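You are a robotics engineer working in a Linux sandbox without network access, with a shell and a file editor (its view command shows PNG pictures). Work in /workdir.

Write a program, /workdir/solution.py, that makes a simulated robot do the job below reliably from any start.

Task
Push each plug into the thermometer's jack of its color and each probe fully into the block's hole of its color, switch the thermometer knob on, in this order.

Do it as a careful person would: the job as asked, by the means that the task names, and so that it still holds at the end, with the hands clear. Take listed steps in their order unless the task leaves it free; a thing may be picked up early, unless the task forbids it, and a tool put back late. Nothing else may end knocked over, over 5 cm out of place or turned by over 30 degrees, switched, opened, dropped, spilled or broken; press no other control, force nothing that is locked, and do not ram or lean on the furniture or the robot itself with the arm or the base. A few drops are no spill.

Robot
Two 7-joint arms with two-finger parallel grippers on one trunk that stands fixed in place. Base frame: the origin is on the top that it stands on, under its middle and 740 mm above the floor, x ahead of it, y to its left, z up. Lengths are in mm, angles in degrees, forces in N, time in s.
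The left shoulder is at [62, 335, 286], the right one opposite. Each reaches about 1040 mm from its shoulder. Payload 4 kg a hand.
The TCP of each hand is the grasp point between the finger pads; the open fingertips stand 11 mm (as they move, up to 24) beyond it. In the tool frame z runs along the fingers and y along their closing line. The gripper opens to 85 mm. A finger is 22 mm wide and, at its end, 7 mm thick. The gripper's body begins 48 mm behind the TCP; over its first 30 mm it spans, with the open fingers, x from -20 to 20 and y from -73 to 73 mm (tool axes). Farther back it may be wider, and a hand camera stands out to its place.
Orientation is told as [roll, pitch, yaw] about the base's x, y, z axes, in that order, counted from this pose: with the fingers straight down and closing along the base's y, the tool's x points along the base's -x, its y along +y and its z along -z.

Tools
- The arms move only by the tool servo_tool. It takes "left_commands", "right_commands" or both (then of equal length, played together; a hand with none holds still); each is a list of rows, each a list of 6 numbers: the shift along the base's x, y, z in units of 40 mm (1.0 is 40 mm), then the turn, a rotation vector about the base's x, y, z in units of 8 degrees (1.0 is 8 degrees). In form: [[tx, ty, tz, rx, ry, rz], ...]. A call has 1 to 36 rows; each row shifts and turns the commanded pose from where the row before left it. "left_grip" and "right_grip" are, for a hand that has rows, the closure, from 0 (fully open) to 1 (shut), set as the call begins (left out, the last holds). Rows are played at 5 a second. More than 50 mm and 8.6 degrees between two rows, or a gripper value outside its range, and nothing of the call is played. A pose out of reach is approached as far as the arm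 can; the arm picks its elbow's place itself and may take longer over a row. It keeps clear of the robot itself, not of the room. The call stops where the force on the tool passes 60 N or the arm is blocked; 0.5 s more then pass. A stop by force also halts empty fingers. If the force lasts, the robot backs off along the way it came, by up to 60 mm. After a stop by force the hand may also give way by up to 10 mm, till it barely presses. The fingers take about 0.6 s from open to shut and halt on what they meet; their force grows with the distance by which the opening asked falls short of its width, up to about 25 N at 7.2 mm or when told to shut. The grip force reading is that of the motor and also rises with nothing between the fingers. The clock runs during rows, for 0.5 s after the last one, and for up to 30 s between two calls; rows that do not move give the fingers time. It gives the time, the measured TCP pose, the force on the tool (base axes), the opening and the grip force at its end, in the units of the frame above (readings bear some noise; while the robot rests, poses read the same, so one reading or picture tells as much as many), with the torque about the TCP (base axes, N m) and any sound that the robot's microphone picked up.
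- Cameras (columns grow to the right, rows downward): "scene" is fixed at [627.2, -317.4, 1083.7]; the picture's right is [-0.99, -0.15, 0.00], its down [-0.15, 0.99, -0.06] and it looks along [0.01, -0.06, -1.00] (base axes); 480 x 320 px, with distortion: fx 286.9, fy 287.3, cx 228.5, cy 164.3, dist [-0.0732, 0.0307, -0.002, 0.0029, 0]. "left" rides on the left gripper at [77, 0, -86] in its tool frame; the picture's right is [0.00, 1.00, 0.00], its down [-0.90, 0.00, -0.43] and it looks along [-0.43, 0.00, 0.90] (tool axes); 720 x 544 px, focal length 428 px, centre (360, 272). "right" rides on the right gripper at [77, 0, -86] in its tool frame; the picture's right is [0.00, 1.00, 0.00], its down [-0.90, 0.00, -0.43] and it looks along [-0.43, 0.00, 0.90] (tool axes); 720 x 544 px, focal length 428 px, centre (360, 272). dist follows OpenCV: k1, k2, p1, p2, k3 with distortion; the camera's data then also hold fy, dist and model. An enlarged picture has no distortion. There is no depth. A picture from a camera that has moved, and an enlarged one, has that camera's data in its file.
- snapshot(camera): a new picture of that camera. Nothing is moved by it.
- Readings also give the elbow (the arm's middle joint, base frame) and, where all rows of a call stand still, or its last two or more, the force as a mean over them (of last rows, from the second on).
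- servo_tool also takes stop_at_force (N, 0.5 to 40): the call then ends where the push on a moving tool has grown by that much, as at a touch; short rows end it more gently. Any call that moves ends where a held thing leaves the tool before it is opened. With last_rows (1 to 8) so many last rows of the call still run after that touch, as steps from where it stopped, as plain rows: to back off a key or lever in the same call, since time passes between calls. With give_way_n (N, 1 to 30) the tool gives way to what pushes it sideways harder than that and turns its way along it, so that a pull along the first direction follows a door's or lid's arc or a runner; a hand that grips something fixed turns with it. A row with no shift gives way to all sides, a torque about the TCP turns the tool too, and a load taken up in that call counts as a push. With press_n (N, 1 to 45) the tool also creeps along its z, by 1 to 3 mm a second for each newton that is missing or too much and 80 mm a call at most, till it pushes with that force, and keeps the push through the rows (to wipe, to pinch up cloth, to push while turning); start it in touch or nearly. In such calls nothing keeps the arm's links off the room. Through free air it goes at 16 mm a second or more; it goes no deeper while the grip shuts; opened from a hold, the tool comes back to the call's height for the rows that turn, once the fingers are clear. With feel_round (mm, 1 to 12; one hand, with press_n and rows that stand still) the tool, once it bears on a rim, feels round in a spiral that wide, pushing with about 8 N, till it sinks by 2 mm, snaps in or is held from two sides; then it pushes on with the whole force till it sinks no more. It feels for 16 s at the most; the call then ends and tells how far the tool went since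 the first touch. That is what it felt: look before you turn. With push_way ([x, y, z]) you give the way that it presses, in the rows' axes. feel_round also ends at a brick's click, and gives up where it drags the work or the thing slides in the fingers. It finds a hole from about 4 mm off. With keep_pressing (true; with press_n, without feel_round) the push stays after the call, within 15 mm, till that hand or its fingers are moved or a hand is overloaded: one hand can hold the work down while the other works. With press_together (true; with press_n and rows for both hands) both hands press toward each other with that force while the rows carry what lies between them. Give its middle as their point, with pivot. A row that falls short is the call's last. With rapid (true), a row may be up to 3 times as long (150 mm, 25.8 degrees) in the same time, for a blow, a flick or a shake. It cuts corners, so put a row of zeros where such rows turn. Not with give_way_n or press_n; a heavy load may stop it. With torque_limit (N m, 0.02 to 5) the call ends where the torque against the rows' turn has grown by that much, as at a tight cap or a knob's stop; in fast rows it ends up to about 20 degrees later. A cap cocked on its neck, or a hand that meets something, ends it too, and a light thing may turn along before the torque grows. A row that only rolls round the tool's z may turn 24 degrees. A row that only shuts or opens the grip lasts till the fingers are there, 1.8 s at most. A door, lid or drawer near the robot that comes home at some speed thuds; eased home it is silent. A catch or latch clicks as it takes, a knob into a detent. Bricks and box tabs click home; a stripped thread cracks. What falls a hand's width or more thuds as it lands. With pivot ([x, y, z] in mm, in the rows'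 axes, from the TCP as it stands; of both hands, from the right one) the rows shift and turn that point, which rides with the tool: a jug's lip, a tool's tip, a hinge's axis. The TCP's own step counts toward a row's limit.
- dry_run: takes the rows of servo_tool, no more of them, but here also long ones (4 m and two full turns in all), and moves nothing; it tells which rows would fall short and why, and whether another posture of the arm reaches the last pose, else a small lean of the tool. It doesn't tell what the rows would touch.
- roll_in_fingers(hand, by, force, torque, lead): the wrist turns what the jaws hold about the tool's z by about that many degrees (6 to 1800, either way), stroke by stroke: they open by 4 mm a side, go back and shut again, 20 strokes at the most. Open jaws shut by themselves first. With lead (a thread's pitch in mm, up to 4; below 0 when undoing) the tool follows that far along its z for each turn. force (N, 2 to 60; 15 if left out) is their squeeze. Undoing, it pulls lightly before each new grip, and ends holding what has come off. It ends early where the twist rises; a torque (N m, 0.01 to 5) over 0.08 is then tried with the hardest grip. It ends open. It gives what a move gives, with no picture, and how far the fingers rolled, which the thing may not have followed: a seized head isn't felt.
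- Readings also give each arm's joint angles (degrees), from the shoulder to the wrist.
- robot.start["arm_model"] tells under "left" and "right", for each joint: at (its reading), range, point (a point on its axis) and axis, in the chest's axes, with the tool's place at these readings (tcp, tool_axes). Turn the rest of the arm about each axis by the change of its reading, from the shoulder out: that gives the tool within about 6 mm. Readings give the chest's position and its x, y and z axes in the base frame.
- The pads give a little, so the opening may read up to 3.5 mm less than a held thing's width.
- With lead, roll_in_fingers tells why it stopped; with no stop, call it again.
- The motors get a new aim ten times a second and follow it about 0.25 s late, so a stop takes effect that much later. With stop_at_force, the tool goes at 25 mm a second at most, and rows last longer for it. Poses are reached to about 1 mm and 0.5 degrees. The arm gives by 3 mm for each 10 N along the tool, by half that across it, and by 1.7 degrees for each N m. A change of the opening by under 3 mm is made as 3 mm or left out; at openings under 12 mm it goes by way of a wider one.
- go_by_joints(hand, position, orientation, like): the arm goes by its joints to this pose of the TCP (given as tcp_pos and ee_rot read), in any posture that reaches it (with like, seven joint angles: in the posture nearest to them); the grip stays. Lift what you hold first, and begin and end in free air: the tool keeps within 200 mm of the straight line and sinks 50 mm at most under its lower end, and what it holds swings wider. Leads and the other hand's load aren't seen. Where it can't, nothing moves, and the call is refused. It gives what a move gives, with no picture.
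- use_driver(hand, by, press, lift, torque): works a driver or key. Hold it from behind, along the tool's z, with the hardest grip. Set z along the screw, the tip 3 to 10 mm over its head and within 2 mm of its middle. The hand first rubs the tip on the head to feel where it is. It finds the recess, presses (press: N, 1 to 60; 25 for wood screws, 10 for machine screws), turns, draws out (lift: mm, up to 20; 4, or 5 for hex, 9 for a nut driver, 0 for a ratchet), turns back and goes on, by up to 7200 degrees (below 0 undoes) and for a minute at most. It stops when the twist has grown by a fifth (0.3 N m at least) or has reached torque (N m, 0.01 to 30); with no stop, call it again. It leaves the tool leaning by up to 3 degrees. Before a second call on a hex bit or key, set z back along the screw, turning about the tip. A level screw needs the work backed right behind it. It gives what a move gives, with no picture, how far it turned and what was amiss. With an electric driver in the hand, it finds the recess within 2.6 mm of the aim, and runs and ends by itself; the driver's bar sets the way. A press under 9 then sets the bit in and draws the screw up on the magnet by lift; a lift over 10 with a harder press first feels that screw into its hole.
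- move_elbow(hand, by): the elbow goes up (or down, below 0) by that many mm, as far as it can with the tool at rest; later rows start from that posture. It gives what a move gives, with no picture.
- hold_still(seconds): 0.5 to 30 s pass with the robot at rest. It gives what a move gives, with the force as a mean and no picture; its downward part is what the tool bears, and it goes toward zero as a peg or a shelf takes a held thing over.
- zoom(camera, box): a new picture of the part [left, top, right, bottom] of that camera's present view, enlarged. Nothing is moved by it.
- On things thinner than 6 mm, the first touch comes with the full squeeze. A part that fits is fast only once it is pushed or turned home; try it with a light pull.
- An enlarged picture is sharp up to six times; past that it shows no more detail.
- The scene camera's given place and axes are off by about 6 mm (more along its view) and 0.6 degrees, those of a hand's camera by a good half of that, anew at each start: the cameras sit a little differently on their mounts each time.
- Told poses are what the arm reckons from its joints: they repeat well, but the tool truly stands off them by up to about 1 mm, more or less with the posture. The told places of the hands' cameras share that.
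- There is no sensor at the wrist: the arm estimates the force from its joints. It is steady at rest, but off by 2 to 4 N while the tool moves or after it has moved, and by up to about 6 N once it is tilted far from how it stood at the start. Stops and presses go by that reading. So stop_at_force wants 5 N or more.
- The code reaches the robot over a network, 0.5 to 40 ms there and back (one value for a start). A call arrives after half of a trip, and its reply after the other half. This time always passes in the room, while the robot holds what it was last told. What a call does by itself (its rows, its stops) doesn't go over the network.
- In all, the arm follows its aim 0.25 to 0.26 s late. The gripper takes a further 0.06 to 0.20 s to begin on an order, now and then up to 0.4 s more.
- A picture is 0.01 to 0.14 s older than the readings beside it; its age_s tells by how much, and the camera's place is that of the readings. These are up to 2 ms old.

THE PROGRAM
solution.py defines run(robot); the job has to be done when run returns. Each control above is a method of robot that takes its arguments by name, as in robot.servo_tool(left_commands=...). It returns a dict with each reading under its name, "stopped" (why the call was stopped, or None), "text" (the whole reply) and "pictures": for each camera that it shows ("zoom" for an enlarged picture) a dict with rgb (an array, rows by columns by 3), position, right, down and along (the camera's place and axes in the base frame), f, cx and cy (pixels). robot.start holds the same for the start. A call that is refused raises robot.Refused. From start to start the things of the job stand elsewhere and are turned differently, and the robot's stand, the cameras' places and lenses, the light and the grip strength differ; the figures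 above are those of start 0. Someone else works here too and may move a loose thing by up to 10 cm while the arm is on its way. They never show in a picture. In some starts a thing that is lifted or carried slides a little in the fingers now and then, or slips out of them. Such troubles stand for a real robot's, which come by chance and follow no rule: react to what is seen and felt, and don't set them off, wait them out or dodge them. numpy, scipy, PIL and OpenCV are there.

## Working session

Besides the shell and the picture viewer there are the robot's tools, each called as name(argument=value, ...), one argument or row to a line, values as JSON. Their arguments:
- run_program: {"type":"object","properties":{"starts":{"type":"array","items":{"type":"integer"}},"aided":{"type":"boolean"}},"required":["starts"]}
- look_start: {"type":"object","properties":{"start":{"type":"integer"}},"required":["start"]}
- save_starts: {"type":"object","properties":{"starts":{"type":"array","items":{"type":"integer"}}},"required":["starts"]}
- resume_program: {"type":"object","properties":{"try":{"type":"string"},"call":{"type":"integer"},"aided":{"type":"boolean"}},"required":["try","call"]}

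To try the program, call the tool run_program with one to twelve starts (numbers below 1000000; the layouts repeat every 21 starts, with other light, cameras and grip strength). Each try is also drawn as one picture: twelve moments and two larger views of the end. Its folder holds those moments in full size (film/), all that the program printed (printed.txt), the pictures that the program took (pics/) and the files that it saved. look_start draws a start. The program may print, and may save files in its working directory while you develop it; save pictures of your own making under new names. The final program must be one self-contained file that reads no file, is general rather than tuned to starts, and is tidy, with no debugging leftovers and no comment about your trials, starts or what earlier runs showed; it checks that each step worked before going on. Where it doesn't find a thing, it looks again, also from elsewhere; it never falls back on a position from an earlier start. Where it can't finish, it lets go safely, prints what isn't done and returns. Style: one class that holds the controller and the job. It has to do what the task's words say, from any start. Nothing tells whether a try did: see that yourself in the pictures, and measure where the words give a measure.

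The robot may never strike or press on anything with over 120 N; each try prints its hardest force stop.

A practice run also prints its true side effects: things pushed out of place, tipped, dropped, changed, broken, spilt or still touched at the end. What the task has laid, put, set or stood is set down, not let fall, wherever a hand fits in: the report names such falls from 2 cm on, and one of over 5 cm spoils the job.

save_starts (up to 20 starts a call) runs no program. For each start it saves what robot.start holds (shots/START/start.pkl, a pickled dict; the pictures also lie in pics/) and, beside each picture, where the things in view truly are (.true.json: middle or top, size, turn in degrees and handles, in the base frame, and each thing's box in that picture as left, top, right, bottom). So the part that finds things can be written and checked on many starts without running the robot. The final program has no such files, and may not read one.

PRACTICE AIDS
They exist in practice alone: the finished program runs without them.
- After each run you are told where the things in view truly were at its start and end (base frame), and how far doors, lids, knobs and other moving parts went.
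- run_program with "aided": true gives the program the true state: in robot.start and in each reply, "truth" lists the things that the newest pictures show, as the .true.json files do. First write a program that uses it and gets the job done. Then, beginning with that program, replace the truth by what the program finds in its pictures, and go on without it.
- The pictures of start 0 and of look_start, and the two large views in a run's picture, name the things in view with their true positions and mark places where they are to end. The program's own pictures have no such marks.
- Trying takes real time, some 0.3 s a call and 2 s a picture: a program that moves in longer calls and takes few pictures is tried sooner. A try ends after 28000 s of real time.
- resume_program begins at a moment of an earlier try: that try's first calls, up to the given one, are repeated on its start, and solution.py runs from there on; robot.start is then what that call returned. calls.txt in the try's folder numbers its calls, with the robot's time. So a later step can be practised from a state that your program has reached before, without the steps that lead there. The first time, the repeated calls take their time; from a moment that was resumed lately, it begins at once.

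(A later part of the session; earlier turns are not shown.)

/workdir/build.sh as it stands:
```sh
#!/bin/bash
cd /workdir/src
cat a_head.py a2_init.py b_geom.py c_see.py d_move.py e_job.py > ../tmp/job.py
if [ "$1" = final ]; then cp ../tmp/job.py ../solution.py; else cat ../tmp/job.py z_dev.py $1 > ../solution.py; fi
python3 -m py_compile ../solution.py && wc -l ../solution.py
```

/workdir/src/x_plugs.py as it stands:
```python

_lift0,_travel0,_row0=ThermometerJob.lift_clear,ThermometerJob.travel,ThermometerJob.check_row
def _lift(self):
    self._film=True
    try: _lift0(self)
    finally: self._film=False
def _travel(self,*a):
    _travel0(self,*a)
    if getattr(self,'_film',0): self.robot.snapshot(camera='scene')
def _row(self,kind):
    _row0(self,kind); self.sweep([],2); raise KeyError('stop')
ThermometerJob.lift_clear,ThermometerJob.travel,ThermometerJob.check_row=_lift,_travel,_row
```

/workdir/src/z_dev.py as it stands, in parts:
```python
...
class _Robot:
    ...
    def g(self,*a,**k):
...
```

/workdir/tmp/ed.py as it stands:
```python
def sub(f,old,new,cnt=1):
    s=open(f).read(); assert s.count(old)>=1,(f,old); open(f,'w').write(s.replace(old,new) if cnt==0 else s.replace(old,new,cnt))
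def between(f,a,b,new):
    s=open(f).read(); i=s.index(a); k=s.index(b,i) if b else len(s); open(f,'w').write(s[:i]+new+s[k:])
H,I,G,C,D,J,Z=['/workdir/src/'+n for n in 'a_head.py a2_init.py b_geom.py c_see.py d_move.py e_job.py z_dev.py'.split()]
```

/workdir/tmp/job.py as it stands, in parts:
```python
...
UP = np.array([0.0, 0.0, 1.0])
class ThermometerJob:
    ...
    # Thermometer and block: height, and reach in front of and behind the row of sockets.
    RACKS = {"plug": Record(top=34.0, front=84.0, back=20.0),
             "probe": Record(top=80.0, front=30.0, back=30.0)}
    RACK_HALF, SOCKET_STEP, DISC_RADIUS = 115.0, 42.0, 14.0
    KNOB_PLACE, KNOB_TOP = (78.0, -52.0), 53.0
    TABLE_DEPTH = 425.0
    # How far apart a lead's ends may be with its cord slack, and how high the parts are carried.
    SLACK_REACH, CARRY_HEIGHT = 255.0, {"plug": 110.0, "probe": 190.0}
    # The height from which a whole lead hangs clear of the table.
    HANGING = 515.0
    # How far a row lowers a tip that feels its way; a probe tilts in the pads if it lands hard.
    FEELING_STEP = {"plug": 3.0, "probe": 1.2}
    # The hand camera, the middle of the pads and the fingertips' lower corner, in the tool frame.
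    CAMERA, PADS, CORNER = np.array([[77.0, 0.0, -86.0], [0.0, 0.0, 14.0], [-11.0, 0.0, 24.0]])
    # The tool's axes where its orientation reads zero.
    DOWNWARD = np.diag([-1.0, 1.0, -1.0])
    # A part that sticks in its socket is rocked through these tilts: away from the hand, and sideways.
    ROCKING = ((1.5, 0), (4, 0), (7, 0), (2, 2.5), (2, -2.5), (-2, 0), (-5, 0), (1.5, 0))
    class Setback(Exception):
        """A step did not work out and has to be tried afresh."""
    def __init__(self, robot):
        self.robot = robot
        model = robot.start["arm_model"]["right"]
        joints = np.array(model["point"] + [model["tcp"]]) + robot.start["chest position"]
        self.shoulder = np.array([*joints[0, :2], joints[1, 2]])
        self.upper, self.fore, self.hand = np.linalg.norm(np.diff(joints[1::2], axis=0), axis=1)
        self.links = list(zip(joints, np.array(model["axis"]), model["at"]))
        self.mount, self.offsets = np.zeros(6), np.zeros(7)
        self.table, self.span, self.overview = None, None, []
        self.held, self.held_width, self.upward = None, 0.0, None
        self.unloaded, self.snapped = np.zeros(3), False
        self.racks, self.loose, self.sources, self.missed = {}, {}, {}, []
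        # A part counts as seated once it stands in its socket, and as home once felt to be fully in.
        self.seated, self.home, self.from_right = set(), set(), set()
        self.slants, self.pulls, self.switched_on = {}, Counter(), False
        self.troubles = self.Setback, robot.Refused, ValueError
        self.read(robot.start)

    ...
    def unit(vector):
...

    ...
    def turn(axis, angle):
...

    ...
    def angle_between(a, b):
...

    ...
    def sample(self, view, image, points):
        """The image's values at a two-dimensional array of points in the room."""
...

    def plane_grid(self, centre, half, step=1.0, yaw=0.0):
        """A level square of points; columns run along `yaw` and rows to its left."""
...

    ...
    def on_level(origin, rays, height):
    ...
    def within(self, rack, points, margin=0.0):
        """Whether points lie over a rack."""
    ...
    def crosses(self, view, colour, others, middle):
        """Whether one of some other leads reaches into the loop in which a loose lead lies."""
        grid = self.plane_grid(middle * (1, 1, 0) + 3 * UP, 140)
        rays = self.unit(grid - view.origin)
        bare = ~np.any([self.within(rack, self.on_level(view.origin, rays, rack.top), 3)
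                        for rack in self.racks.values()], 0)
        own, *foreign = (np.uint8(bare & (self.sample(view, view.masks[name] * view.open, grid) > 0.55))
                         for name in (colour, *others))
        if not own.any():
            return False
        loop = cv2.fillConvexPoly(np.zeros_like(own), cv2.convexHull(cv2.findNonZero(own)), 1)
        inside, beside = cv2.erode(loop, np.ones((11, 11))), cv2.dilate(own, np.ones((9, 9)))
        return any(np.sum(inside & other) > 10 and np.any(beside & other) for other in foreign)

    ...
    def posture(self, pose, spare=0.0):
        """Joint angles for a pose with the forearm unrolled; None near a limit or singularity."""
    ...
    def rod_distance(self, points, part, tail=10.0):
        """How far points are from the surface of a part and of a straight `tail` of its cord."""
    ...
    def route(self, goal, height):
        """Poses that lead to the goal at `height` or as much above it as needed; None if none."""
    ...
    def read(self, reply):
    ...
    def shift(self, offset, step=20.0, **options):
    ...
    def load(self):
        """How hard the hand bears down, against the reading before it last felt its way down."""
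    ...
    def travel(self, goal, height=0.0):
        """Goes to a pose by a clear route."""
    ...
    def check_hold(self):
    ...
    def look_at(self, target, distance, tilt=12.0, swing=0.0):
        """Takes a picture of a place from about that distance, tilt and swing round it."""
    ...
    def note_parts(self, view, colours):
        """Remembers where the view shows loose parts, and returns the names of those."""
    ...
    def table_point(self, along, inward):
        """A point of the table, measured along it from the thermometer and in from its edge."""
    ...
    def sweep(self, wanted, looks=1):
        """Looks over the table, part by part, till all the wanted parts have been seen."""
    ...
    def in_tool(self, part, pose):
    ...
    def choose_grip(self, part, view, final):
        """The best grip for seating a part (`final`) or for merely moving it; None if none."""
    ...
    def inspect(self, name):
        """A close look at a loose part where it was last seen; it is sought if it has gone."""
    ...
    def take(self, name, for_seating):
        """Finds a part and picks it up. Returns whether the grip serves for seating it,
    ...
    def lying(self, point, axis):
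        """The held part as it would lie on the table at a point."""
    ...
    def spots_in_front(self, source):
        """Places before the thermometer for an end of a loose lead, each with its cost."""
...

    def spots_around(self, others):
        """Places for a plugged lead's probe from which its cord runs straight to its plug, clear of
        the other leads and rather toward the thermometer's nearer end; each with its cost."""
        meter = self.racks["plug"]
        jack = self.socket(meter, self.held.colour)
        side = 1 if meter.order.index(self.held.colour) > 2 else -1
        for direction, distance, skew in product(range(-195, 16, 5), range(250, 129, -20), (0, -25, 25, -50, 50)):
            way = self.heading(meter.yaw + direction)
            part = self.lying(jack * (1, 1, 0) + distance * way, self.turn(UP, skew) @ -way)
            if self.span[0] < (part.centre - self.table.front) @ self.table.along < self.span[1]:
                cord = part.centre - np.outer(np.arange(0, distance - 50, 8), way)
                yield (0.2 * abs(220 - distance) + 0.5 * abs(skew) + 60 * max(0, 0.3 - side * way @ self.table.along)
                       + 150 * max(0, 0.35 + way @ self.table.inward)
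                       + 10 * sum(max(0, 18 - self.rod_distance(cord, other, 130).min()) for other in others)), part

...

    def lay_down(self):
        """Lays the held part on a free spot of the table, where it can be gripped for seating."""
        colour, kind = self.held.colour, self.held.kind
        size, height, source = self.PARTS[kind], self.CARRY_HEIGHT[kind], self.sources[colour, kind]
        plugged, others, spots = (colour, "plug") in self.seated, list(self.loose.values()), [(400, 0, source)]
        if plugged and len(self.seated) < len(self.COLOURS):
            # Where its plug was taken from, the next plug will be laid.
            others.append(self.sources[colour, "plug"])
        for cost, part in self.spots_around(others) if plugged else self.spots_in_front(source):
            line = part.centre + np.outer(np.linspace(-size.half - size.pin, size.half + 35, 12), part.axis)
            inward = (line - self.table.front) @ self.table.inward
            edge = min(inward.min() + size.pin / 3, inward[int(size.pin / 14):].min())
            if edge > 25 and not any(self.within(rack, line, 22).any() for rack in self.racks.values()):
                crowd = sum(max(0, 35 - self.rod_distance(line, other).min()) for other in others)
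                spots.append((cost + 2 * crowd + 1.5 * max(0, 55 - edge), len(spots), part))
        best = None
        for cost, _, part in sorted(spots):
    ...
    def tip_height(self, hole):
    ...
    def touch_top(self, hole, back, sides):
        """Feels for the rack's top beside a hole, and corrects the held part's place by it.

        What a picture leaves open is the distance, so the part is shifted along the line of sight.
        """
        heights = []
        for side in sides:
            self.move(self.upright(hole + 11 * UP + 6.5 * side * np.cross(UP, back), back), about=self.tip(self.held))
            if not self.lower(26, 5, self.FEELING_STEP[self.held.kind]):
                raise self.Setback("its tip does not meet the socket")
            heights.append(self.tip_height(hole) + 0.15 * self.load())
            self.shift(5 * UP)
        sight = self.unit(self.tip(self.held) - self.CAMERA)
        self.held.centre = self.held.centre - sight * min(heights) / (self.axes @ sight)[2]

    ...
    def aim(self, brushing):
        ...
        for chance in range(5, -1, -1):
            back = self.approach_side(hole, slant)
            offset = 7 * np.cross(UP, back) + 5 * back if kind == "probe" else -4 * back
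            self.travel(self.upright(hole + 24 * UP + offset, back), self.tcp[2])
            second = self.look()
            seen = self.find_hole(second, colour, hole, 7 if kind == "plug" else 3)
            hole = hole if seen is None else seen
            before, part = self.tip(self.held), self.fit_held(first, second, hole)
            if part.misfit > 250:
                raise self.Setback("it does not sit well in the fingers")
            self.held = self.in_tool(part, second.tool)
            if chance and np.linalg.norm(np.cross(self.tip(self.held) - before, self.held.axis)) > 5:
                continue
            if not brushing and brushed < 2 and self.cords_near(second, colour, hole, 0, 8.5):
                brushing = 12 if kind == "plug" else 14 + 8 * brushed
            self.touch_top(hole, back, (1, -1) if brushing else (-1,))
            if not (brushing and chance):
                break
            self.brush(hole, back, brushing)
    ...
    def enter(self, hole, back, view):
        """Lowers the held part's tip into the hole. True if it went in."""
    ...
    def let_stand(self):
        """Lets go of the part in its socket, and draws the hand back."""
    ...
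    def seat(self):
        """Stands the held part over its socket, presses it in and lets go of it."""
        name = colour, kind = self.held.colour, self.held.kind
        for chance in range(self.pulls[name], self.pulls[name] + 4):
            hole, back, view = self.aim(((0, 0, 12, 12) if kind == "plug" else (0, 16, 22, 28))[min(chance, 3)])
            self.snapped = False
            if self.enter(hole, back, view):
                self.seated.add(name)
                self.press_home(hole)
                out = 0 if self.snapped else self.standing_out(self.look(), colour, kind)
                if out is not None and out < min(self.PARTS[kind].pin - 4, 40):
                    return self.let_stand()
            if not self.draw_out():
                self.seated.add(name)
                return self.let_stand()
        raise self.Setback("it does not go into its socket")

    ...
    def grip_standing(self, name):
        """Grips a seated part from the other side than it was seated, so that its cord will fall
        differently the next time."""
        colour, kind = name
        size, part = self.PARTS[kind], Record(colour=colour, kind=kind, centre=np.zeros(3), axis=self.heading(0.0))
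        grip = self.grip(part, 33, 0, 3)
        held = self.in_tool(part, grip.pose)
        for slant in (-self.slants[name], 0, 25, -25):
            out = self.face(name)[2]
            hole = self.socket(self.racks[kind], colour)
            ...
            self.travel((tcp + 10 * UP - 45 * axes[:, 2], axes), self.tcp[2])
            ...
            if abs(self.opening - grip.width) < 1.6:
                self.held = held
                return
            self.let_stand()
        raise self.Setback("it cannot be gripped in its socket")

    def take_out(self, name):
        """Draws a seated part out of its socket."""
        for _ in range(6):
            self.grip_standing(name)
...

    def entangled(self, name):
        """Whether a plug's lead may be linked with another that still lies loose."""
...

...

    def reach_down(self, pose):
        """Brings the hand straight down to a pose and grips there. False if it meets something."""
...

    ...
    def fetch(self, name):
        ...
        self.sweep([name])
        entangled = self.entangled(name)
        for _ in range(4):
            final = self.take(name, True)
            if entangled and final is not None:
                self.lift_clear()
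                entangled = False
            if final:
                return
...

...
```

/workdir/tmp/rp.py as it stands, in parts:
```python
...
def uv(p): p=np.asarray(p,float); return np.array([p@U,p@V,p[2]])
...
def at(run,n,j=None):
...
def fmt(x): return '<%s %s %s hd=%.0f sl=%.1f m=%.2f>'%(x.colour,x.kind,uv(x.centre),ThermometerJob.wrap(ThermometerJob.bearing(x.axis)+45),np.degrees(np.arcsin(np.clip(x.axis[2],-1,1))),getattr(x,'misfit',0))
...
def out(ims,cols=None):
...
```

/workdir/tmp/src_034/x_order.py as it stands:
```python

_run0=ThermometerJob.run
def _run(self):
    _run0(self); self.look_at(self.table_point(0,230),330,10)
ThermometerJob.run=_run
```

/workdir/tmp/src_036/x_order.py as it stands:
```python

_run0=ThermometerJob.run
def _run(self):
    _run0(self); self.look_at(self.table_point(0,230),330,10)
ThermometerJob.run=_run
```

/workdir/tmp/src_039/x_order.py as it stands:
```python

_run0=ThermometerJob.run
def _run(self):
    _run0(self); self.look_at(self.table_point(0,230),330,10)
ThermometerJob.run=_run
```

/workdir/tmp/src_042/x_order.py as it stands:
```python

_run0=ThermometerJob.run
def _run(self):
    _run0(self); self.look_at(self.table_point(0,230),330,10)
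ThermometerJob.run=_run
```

```bash
cd /workdir; export PYTHONPATH=$PYTHONPATH:tmp; cat > tmp/e45.py <<'E'
from ed import *
sub(C,'''        return any(np.sum(inside & other) > 10 and np.any(beside & other) for other in foreign)''',
'''        # A cord's blurred edge can pass for another colour, so that alone does not count.
        return any(np.sum(inside & other > beside) > 10 and np.any(beside & other) for other in foreign)''')
between(J,'    def entangled(','    def reach_down(','''    def entangled(self, colour):
        """Whether a lead that lies as it was found may be linked with another loose one."""
        others = [other for other in self.COLOURS if other != colour and (other, "plug") not in self.seated]
        if not others or any(colour in name for name in self.sources):
            return False
        plug = self.inspect((colour, "plug"))[0]
        middle = plug.centre + 110 * plug.axis
        return self.crosses(self.look_at(middle, 330, 8), colour, others, middle)

    def carry(self, point):
        """Takes the held part to a point or near it, with the hand tilted outward as its reach needs."""
        outward = self.unit((point - self.shoulder) * (1, 1, 0))
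        hinge, tilt = self.unit(np.cross(self.axes[:, 2], outward)), self.angle_between(self.axes[:, 2], outward)
        for draw, share in product((0, 40, 80, 120), np.linspace(0, 1, 6)):
            axes = self.turn(hinge, share * tilt) @ self.axes
            pose = point - draw * outward - axes @ self.held.centre, axes
            if self.posture(pose, 10) is not None and self.route(pose, 0):
                return self.travel(pose)

    def lift_clear(self, colour):
        """Lifts a lead till it hangs free of the others, and lays it back on top of them.

        It is lifted by its probe, since the light plug slips through a loop that would hitch
        round the probe. The plug touches down near the table's edge and tips over inward.
        """
        self.sweep([(colour, "probe")], 2)
        if self.take((colour, "probe"), False) is None:
            return
        probe = self.sources[colour, "probe"]
        self.loose.pop((colour, "plug"), None)
        lanes = {}
        for aside in range(-70, 71, 10):
            along = (probe.centre - self.racks["plug"].centre) @ self.table.along + aside
            lane = np.array([self.table_point(along, inward) for inward in range(60, 190, 10)])
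            lanes[along] = (abs(aside - 45) / 10 + 99 * any(self.within(rack, lane, 30).any() for rack in self.racks.values())
                            + sum(max(0, 35 - self.rod_distance(lane, other).min()) for other in [probe, *self.loose.values()]))
        along = min(lanes, key=lanes.get)
        self.carry(probe.centre + 80 * probe.axis + (self.HANGING + 150) * UP)
        for inward, height in ((50, self.HANGING + 50), (200, self.HANGING - 80), (300, 150)):
            self.carry(self.table_point(along, inward) + height * UP)
        self.loose[colour, "plug"] = Record(colour=colour, kind="plug", axis=self.table.inward,
                                            centre=self.table_point(along, 130) + self.PARTS["plug"].radius * UP)
        self.lay_down(self.spots_beside(probe))

''')
sub(H,'''    # The height from which a whole lead hangs clear of the table.
    HANGING = 515.0''','''    # How far a lead hangs down from its held probe.
    HANGING = 415.0''')
sub(J,'''        entangled = self.entangled(name)
        for _ in range(4):
            final = self.take(name, True)
            if entangled and final is not None:
                self.lift_clear()
                entangled = False
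''','''        if self.entangled(name[0]):
            self.lift_clear(name[0])
            self.sweep([name], 2)
        for _ in range(4):
            final = self.take(name, True)
''')
sub(J,'''    def spots_around(self, others):''','''    def spots_beside(self, source):
        """Places at and near the one that a part was taken from, each with its cost."""
        for along, inward in product(range(-60, 61, 10), range(-60, 41, 20)):
            point = source.centre + along * self.table.along + inward * self.table.inward
            yield np.hypot(along, inward) / 2, self.lying(point, self.unit(source.axis * (1, 1, 0)))

    def spots_around(self, others):''')
sub(J,'''    def lay_down(self):
        """Lays the held part on a free spot of the table, where it can be gripped for seating."""''',
'''    def lay_down(self, choices=None):
        """Lays the held part on a free spot of the table, where it can be gripped for seating."""''')
sub(J,'in self.spots_around(others) if plugged else self.spots_in_front(source):','in choices or (self.spots_around(others) if plugged else self.spots_in_front(source)):')
# marginal grips and slips
sub(J,'''            if part.misfit > 250:
                raise self.Setback("it does not sit well in the fingers")
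''','''            if self.opening < 0.925 * self.held_width and name not in self.regripped:
                self.regripped.add(name)
                raise self.Setback("it has slid to the very tips of the fingers")
            if part.misfit > 250:
                raise self.Setback("it does not sit well in the fingers")
''')
sub(I,'self.slants, self.pulls, self.switched_on = {}, Counter(), False','self.slants, self.pulls, self.regripped, self.switched_on = {}, Counter(), set(), False')
sub(J,'''                raise self.Setback("its tip does not meet the socket")
            heights.append(self.tip_height(hole) + 0.15 * self.load())
            self.shift(5 * UP)
''','''                self.shift(26 * UP)
                raise self.Setback("its tip does not meet the socket")
            heights.append(self.tip_height(hole) + 0.15 * self.load())
            self.shift(5 * UP)
            self.check_hold()
''')
sub(J,'''            if self.enter(hole, back, view):
                self.seated.add(name)
''','''            if self.enter(hole, back, view):
                self.check_hold()
                self.seated.add(name)
''')
sub(J,'''                self.held = held
                return
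            self.let_stand()
''','''                self.held = held
                return
            empty = self.opening < 0.3
            self.let_stand()
            if empty:
                self.seated.remove(name)
                raise self.Setback("it is not in its socket")
''')
E
python3 tmp/e45.py; ./build.sh x_plugs.py; sed -i 's/def _lift(self):/def _lift(self,c):/; s/_lift0(self)$/_lift0(self,c)/' src/x_plugs.py; grep -n _lift src/x_plugs.py; cat > tmp/t98.py <<'E'
from rp import *
for run in sorted(glob.glob('runs/038_*')):
    run=run[5:]; L=open(f'runs/{run}/log.txt').read().split('\n'); o=[]
    for i,l in enumerate(L):
        m=re.match(r'> install \(\((\w+)',l)
        if m: c=m[1]
        if l.startswith('< entangled') and 'snapshot' in L[i-1] and any('< inspect' in k for k in L[i-6:i]):
            j,v=at(run,int(re.match(r' +#(\d+)',L[i-1])[1])); p=j.loose[c,'plug']
            o.append((c,l[12:],j.crosses(v,c,[k for k in j.COLOURS if k!=c and (k,'plug') not in j.seated],p.centre+110*p.axis)))
    print(run,o)
E
python3 tmp/t98.py
```

```text
1861 ../solution.py
2:_lift0,_travel0,_row0=ThermometerJob.lift_clear,ThermometerJob.travel,ThermometerJob.check_row
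3:def _lift(self,c):
5:    try: _lift0(self,c)
12:ThermometerJob.lift_clear,ThermometerJob.travel,ThermometerJob.check_row=_lift,_travel,_row
038_start44 [('purple', 'False', False), ('green', 'False', False), ('yellow', 'True', True), ('red', 'False', False)]
038_start47 [('purple', 'False', False), ('green', 'True', False), ('yellow', 'False', False), ('red', 'True', False)]
038_start57 [('purple', 'False', False), ('green', 'True', False), ('yellow', 'True', True), ('red', 'False', False)]
038_start59 [('purple', 'True', True), ('green', 'False', False), ('yellow', 'False', False), ('red', 'False', False)]
038_start68 [('purple', 'False', False), ('green', 'True', False), ('yellow', 'False', False), ('red', 'True', False)]
038_start72 [('purple', 'False', False), ('green', 'True', False), ('yellow', 'False', False), ('red', 'True', True)]
038_start79 [('purple', 'False', False), ('green', 'False', False), ('yellow', 'True', True), ('red', 'True', True), ('red', 'True', True)]
038_start82 [('purple', 'True', True), ('green', 'True', False), ('yellow', 'True', True), ('red', 'False', False)]
```

```bash
cd /workdir; export PYTHONPATH=$PYTHONPATH:tmp; cat > tmp/t98.py <<'E'
from rp import *
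def cr(self, view, colour, others, middle):
    grid = self.plane_grid(middle * (1, 1, 0) + 3 * UP, 140)
    rays = self.unit(grid - view.origin)
    bare = ~np.any([self.within(rack, self.on_level(view.origin, rays, rack.top), 3) for rack in self.racks.values()], 0)
    own, *foreign = (cv2.morphologyEx(np.uint8(bare & (self.sample(view, view.masks[name] * view.open, grid) > 0.55)),cv2.MORPH_OPEN,np.ones((2,2))) for name in (colour, *others))
    loop = cv2.fillConvexPoly(np.zeros_like(own), cv2.convexHull(cv2.findNonZero(own)), 1)
    inside, beside = cv2.erode(loop, np.ones((9, 9))), cv2.dilate(own, np.ones((9, 9)))
    return {n[0]:(int(np.sum(inside & other)),int(np.sum(beside & other))) for n,other in zip(others,foreign) if np.any((inside|beside)&other)}
for run in sorted(glob.glob('runs/038_*')):
    run=run[5:]; L=open(f'runs/{run}/log.txt').read().split('\n'); o=[]
    for i,l in enumerate(L):
        m=re.match(r'> install \(\((\w+)',l)
        if m: c=m[1]
        if l.startswith('< entangled') and 'snapshot' in L[i-1] and any('< inspect' in k for k in L[i-6:i]):
            j,v=at(run,int(re.match(r' +#(\d+)',L[i-1])[1])); p=j.loose[c,'plug']
            o.append((c[0],cr(j,v,c,[k for k in j.COLOURS if k!=c and (k,'plug') not in j.seated],p.centre+110*p.axis)))
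    print(run,o)
E
python3 tmp/t98.py
```

```text
038_start44 [('p', {}), ('g', {}), ('y', {'r': (156, 90)}), ('r', {})]
038_start47 [('p', {}), ('g', {'y': (4, 8)}), ('y', {}), ('r', {'b': (43, 82)})]
038_start57 [('p', {}), ('g', {}), ('y', {'r': (84, 63)}), ('r', {})]
038_start59 [('p', {'g': (77, 235)}), ('g', {}), ('y', {}), ('r', {'b': (0, 77)})]
038_start68 [('p', {}), ('g', {}), ('y', {}), ('r', {'b': (54, 106)})]
038_start72 [('p', {}), ('g', {}), ('y', {}), ('r', {'b': (279, 69)})]
038_start79 [('p', {}), ('g', {}), ('y', {'r': (715, 218), 'b': (139, 75)}), ('r', {'b': (81, 188)}), ('r', {'b': (404, 246)})]
038_start82 [('p', {'g': (650, 256)}), ('g', {}), ('y', {'g': (0, 63)}), ('r', {})]
```

```bash
cd /workdir; export PYTHONPATH=$PYTHONPATH:tmp; cat > tmp/e46.py <<'E'
from ed import *
between(C,'''        own, *foreign = (np.uint8''','''        if not own.any():''','''        shown = (bare & (self.sample(view, view.masks[name] * view.open, grid) > 0.55) for name in (colour, *others))
        # A cord's blurred edge can pass for another colour, so thin fringes are left out.
        own, *foreign = (cv2.morphologyEx(np.uint8(mask), cv2.MORPH_OPEN, np.ones((2, 2))) for mask in shown)
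''')
sub(C,'''cv2.erode(loop, np.ones((11, 11)))''','''cv2.erode(loop, np.ones((9, 9)))''')
sub(C,'''        # A cord's blurred edge can pass for another colour, so that alone does not count.
        return any(np.sum(inside & other > beside) > 10 and np.any(beside & other) for other in foreign)''',
'''        return any(min(np.sum(inside & other), np.sum(beside & other)) > 20 for other in foreign)''')
E
python3 tmp/e46.py; python3 - <<'E'
s=open('/workdir/src/x_plugs.py').read()
s=s[:s.index('def _row')]+'ThermometerJob.lift_clear,ThermometerJob.travel=_lift,_travel\n'
s=s.replace("getattr(self,'_film',0)","getattr(self,'_film',0) and self.held")
open('/workdir/src/x_film.py','w').write(s+open('/workdir/src/x_order.py').read())
E
./build.sh x_film.py; cat > tmp/t99.py <<'E'
from rp import *
for run,cs in (('037_start68',['red']),('037_start79',['yellow','red']),('037_start82',['purple']),('037_start72',['red'])):
    L=open(f'runs/{run}/log.txt').read().split('\n'); i=next(i for i,l in enumerate(L) if l.startswith('< lead_order'))
    a=next(i for i,l in enumerate(L) if l.startswith('> sweep'))
    ns=[int(re.match(r' +#(\d+)',x)[1]) for x in L[a:i] if 'snapshot' in x]
    for c in cs:
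        j,v0=at(run,ns[0]); j.note_parts(v0,j.COLOURS); lo=j.loose
        j,v=at(run,ns[1]); j.loose=lo; j.note_parts(v,j.COLOURS); j.overview=[v0,v]; j.span=(300,1100)
        if c=='purple': v=v0
        def take(name,f):
            p=j.loose.pop(name); g=j.choose_grip(p,v,False)
            j.tcp,j.axes=g.pose[0]+45*UP,g.pose[1]; j.held=j.in_tool(p,g.pose); j.opening=14; j.held_width=14; j.upward=j.axes[2]; j.sources={name:p}
            print(run,c,fmt(p),g.lean,g.twist,g.slide); return False
        def travel(goal,h=0):
            r=j.route(goal,h); j.tcp,j.axes=goal; print('   ',len(r),uv(goal[0]),'z',uv(goal[1][:,2]*10),'cord',uv(goal[1]@j.held.axis*10),j.posture(goal).round())
        j.travel=travel; j.take=take; j.sweep=lambda *a:0; j.let_go=lambda p:print('   ',fmt(p)); j.lift_clear(c)
E
time python3 tmp/t99.py
```

```text
1864 ../solution.py
037_start68 red <red probe [935.5 144.8   7. ] hd=91 sl=0.0 m=0.05> -20 0 0
    26 [921.1 215.5 584.3] z [ 6.3  5.9 -5. ] cord [0.7 8.9 4.5] [-28.  29. -22.  46.   0.  47.  52.]
    12 [972.7  42.  477.3] z [ 6.3  5.9 -5. ] cord [0.7 8.9 4.5] [-67.  34. -53.  68.   0.  34.  71.]
    12 [972.  192.  347.3] z [ 6.3  5.9 -5. ] cord [0.7 8.9 4.5] [-41.  39. -33.  76.   0.  11.  63.]
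    12 [971.6 292.  162.3] z [ 6.3  5.9 -5. ] cord [0.7 8.9 4.5] [-25.  57. -21.  76.   0.  -9.  60.]
    19 [895.7 100.9  57. ] z [-0.   3.4 -9.4] cord [-0.1 10.   0. ] [-37.  62. -22.  56.   0.  58.  73.]
    <red probe [895.7 104.6   7. ] hd=91 sl=0.0 m=0.00>
037_start79 yellow <yellow probe [898.6 116.    7. ] hd=77 sl=0.0 m=0.05> 0 0 0
    26 [904.  186.6 582.4] z [ 6.9  4.2 -5.9] cord [-0.2  8.3  5.6] [-14.  26.  -0.  45.   0.  55.  46.]
    11 [846.4  42.8 475.4] z [ 6.9  4.2 -5.9] cord [-0.2  8.3  5.6] [-68.  11. -48.  90.   0.  29.  57.]
    12 [846.2 192.8 345.4] z [ 6.9  4.2 -5.9] cord [-0.2  8.3  5.6] [-3. 23.  9. 96.  0.  8. 42.]
    12 [846.1 292.8 160.4] z [ 6.9  4.2 -5.9] cord [-0.2  8.3  5.6] [ 14.  47.  22.  94.   0. -12.  26.]
    18 [898.6 116.   54.7] z [ -0.  -0. -10.] cord [2.2 9.8 0. ] [-19.  68.  -0.  37.   0.  75.  51.]
    <yellow probe [898.6 116.    7. ] hd=77 sl=0.0 m=0.00>
037_start79 red <red probe [944.8 247.6   7. ] hd=92 sl=-0.0 m=0.06> -35 0 -9
    26 [928.8 308.6 581. ] z [ 5.5  7.2 -4.1] cord [2.1 8.8 4.3] [-25.  38. -30.  38.   0.  43.  46.]
    16 [971.3  31.3 474. ] z [ 5.5  7.2 -4.1] cord [2.1 8.8 4.3] [-77.  44. -69.  68.   0.  35.  71.]
    12 [971.1 181.3 344. ] z [ 5.5  7.2 -4.1] cord [2.1 8.8 4.3] [-57.  49. -55.  78.   0.  10.  70.]
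    12 [971.  281.3 159. ] z [ 5.5  7.2 -4.1] cord [2.1 8.8 4.3] [-44.  68. -50.  77.   0.  -9.  78.]
    15 [935.2 252.   56.7] z [-0.2  5.7 -8.2] cord [-0.3 10.  -0. ] [-30.  79. -34.  27.   0.  65.  72.]
    <red probe [934.8 267.6   7. ] hd=92 sl=-0.0 m=0.00>
037_start82 purple <purple probe [499.7 165.6   7. ] hd=107 sl=0.0 m=0.05> 20 0 0
    26 [469.5 232.4 588.8] z [ 3.8  3.3 -8.6] cord [-5.2  7.3  4.4] [73. 12. 60. 53.  0. 92. 51.]
    13 [543.5  42.  481.8] z [ 3.8  3.3 -8.6] cord [-5.2  7.3  4.4] [175.  15. 179.  95.   0.  70.  72.]
    12 [543.4 192.  351.8] z [ 3.8  3.3 -8.6] cord [-5.2  7.3  4.4] [ 87.   8.  78. 104.   0.  45.  57.]
    12 [543.3 292.  166.8] z [ 3.8  3.3 -8.6] cord [-5.2  7.3  4.4] [ 43.  29.  27. 109.   0.  17.  45.]
    16 [498.6 149.1  57. ] z [ 1.  -3.3 -9.4] cord [-3.   9.5 -0. ] [34. 44. 20. 99.  0. 53. 44.]
    <purple probe [499.7 145.6   7. ] hd=107 sl=0.0 m=0.00>
037_start72 red <red probe [939.2 238.9   7. ] hd=88 sl=-0.0 m=0.07> -35 0 0
    26 [930.4 307.8 584.9] z [ 5.7  7.1 -4.1] cord [2.5 8.6 4.5] [-24.  38. -28.  38.   0.  43.  43.]
    16 [967.1  41.7 477.9] z [ 5.7  7.1 -4.1] cord [2.5 8.6 4.5] [-76.  42. -68.  70.   0.  32.  67.]
    12 [967.2 191.7 347.9] z [ 5.7  7.1 -4.1] cord [2.5 8.6 4.5] [-55.  48. -53.  79.   0.   8.  65.]
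    12 [967.3 291.7 162.9] z [ 5.7  7.1 -4.1] cord [2.5 8.6 4.5] [-41.  67. -47.  78.   0. -12.  72.]
    15 [939.  232.2  56.7] z [ 0.2  5.7 -8.2] cord [ 0.4 10.  -0. ] [-33.  75. -34.  35.   0.  58.  70.]
    <red probe [939.2 238.9   7. ] hd=88 sl=-0.0 m=0.00>
real	0m16.265s
user	0m13.527s
sys	0m0.225s
```

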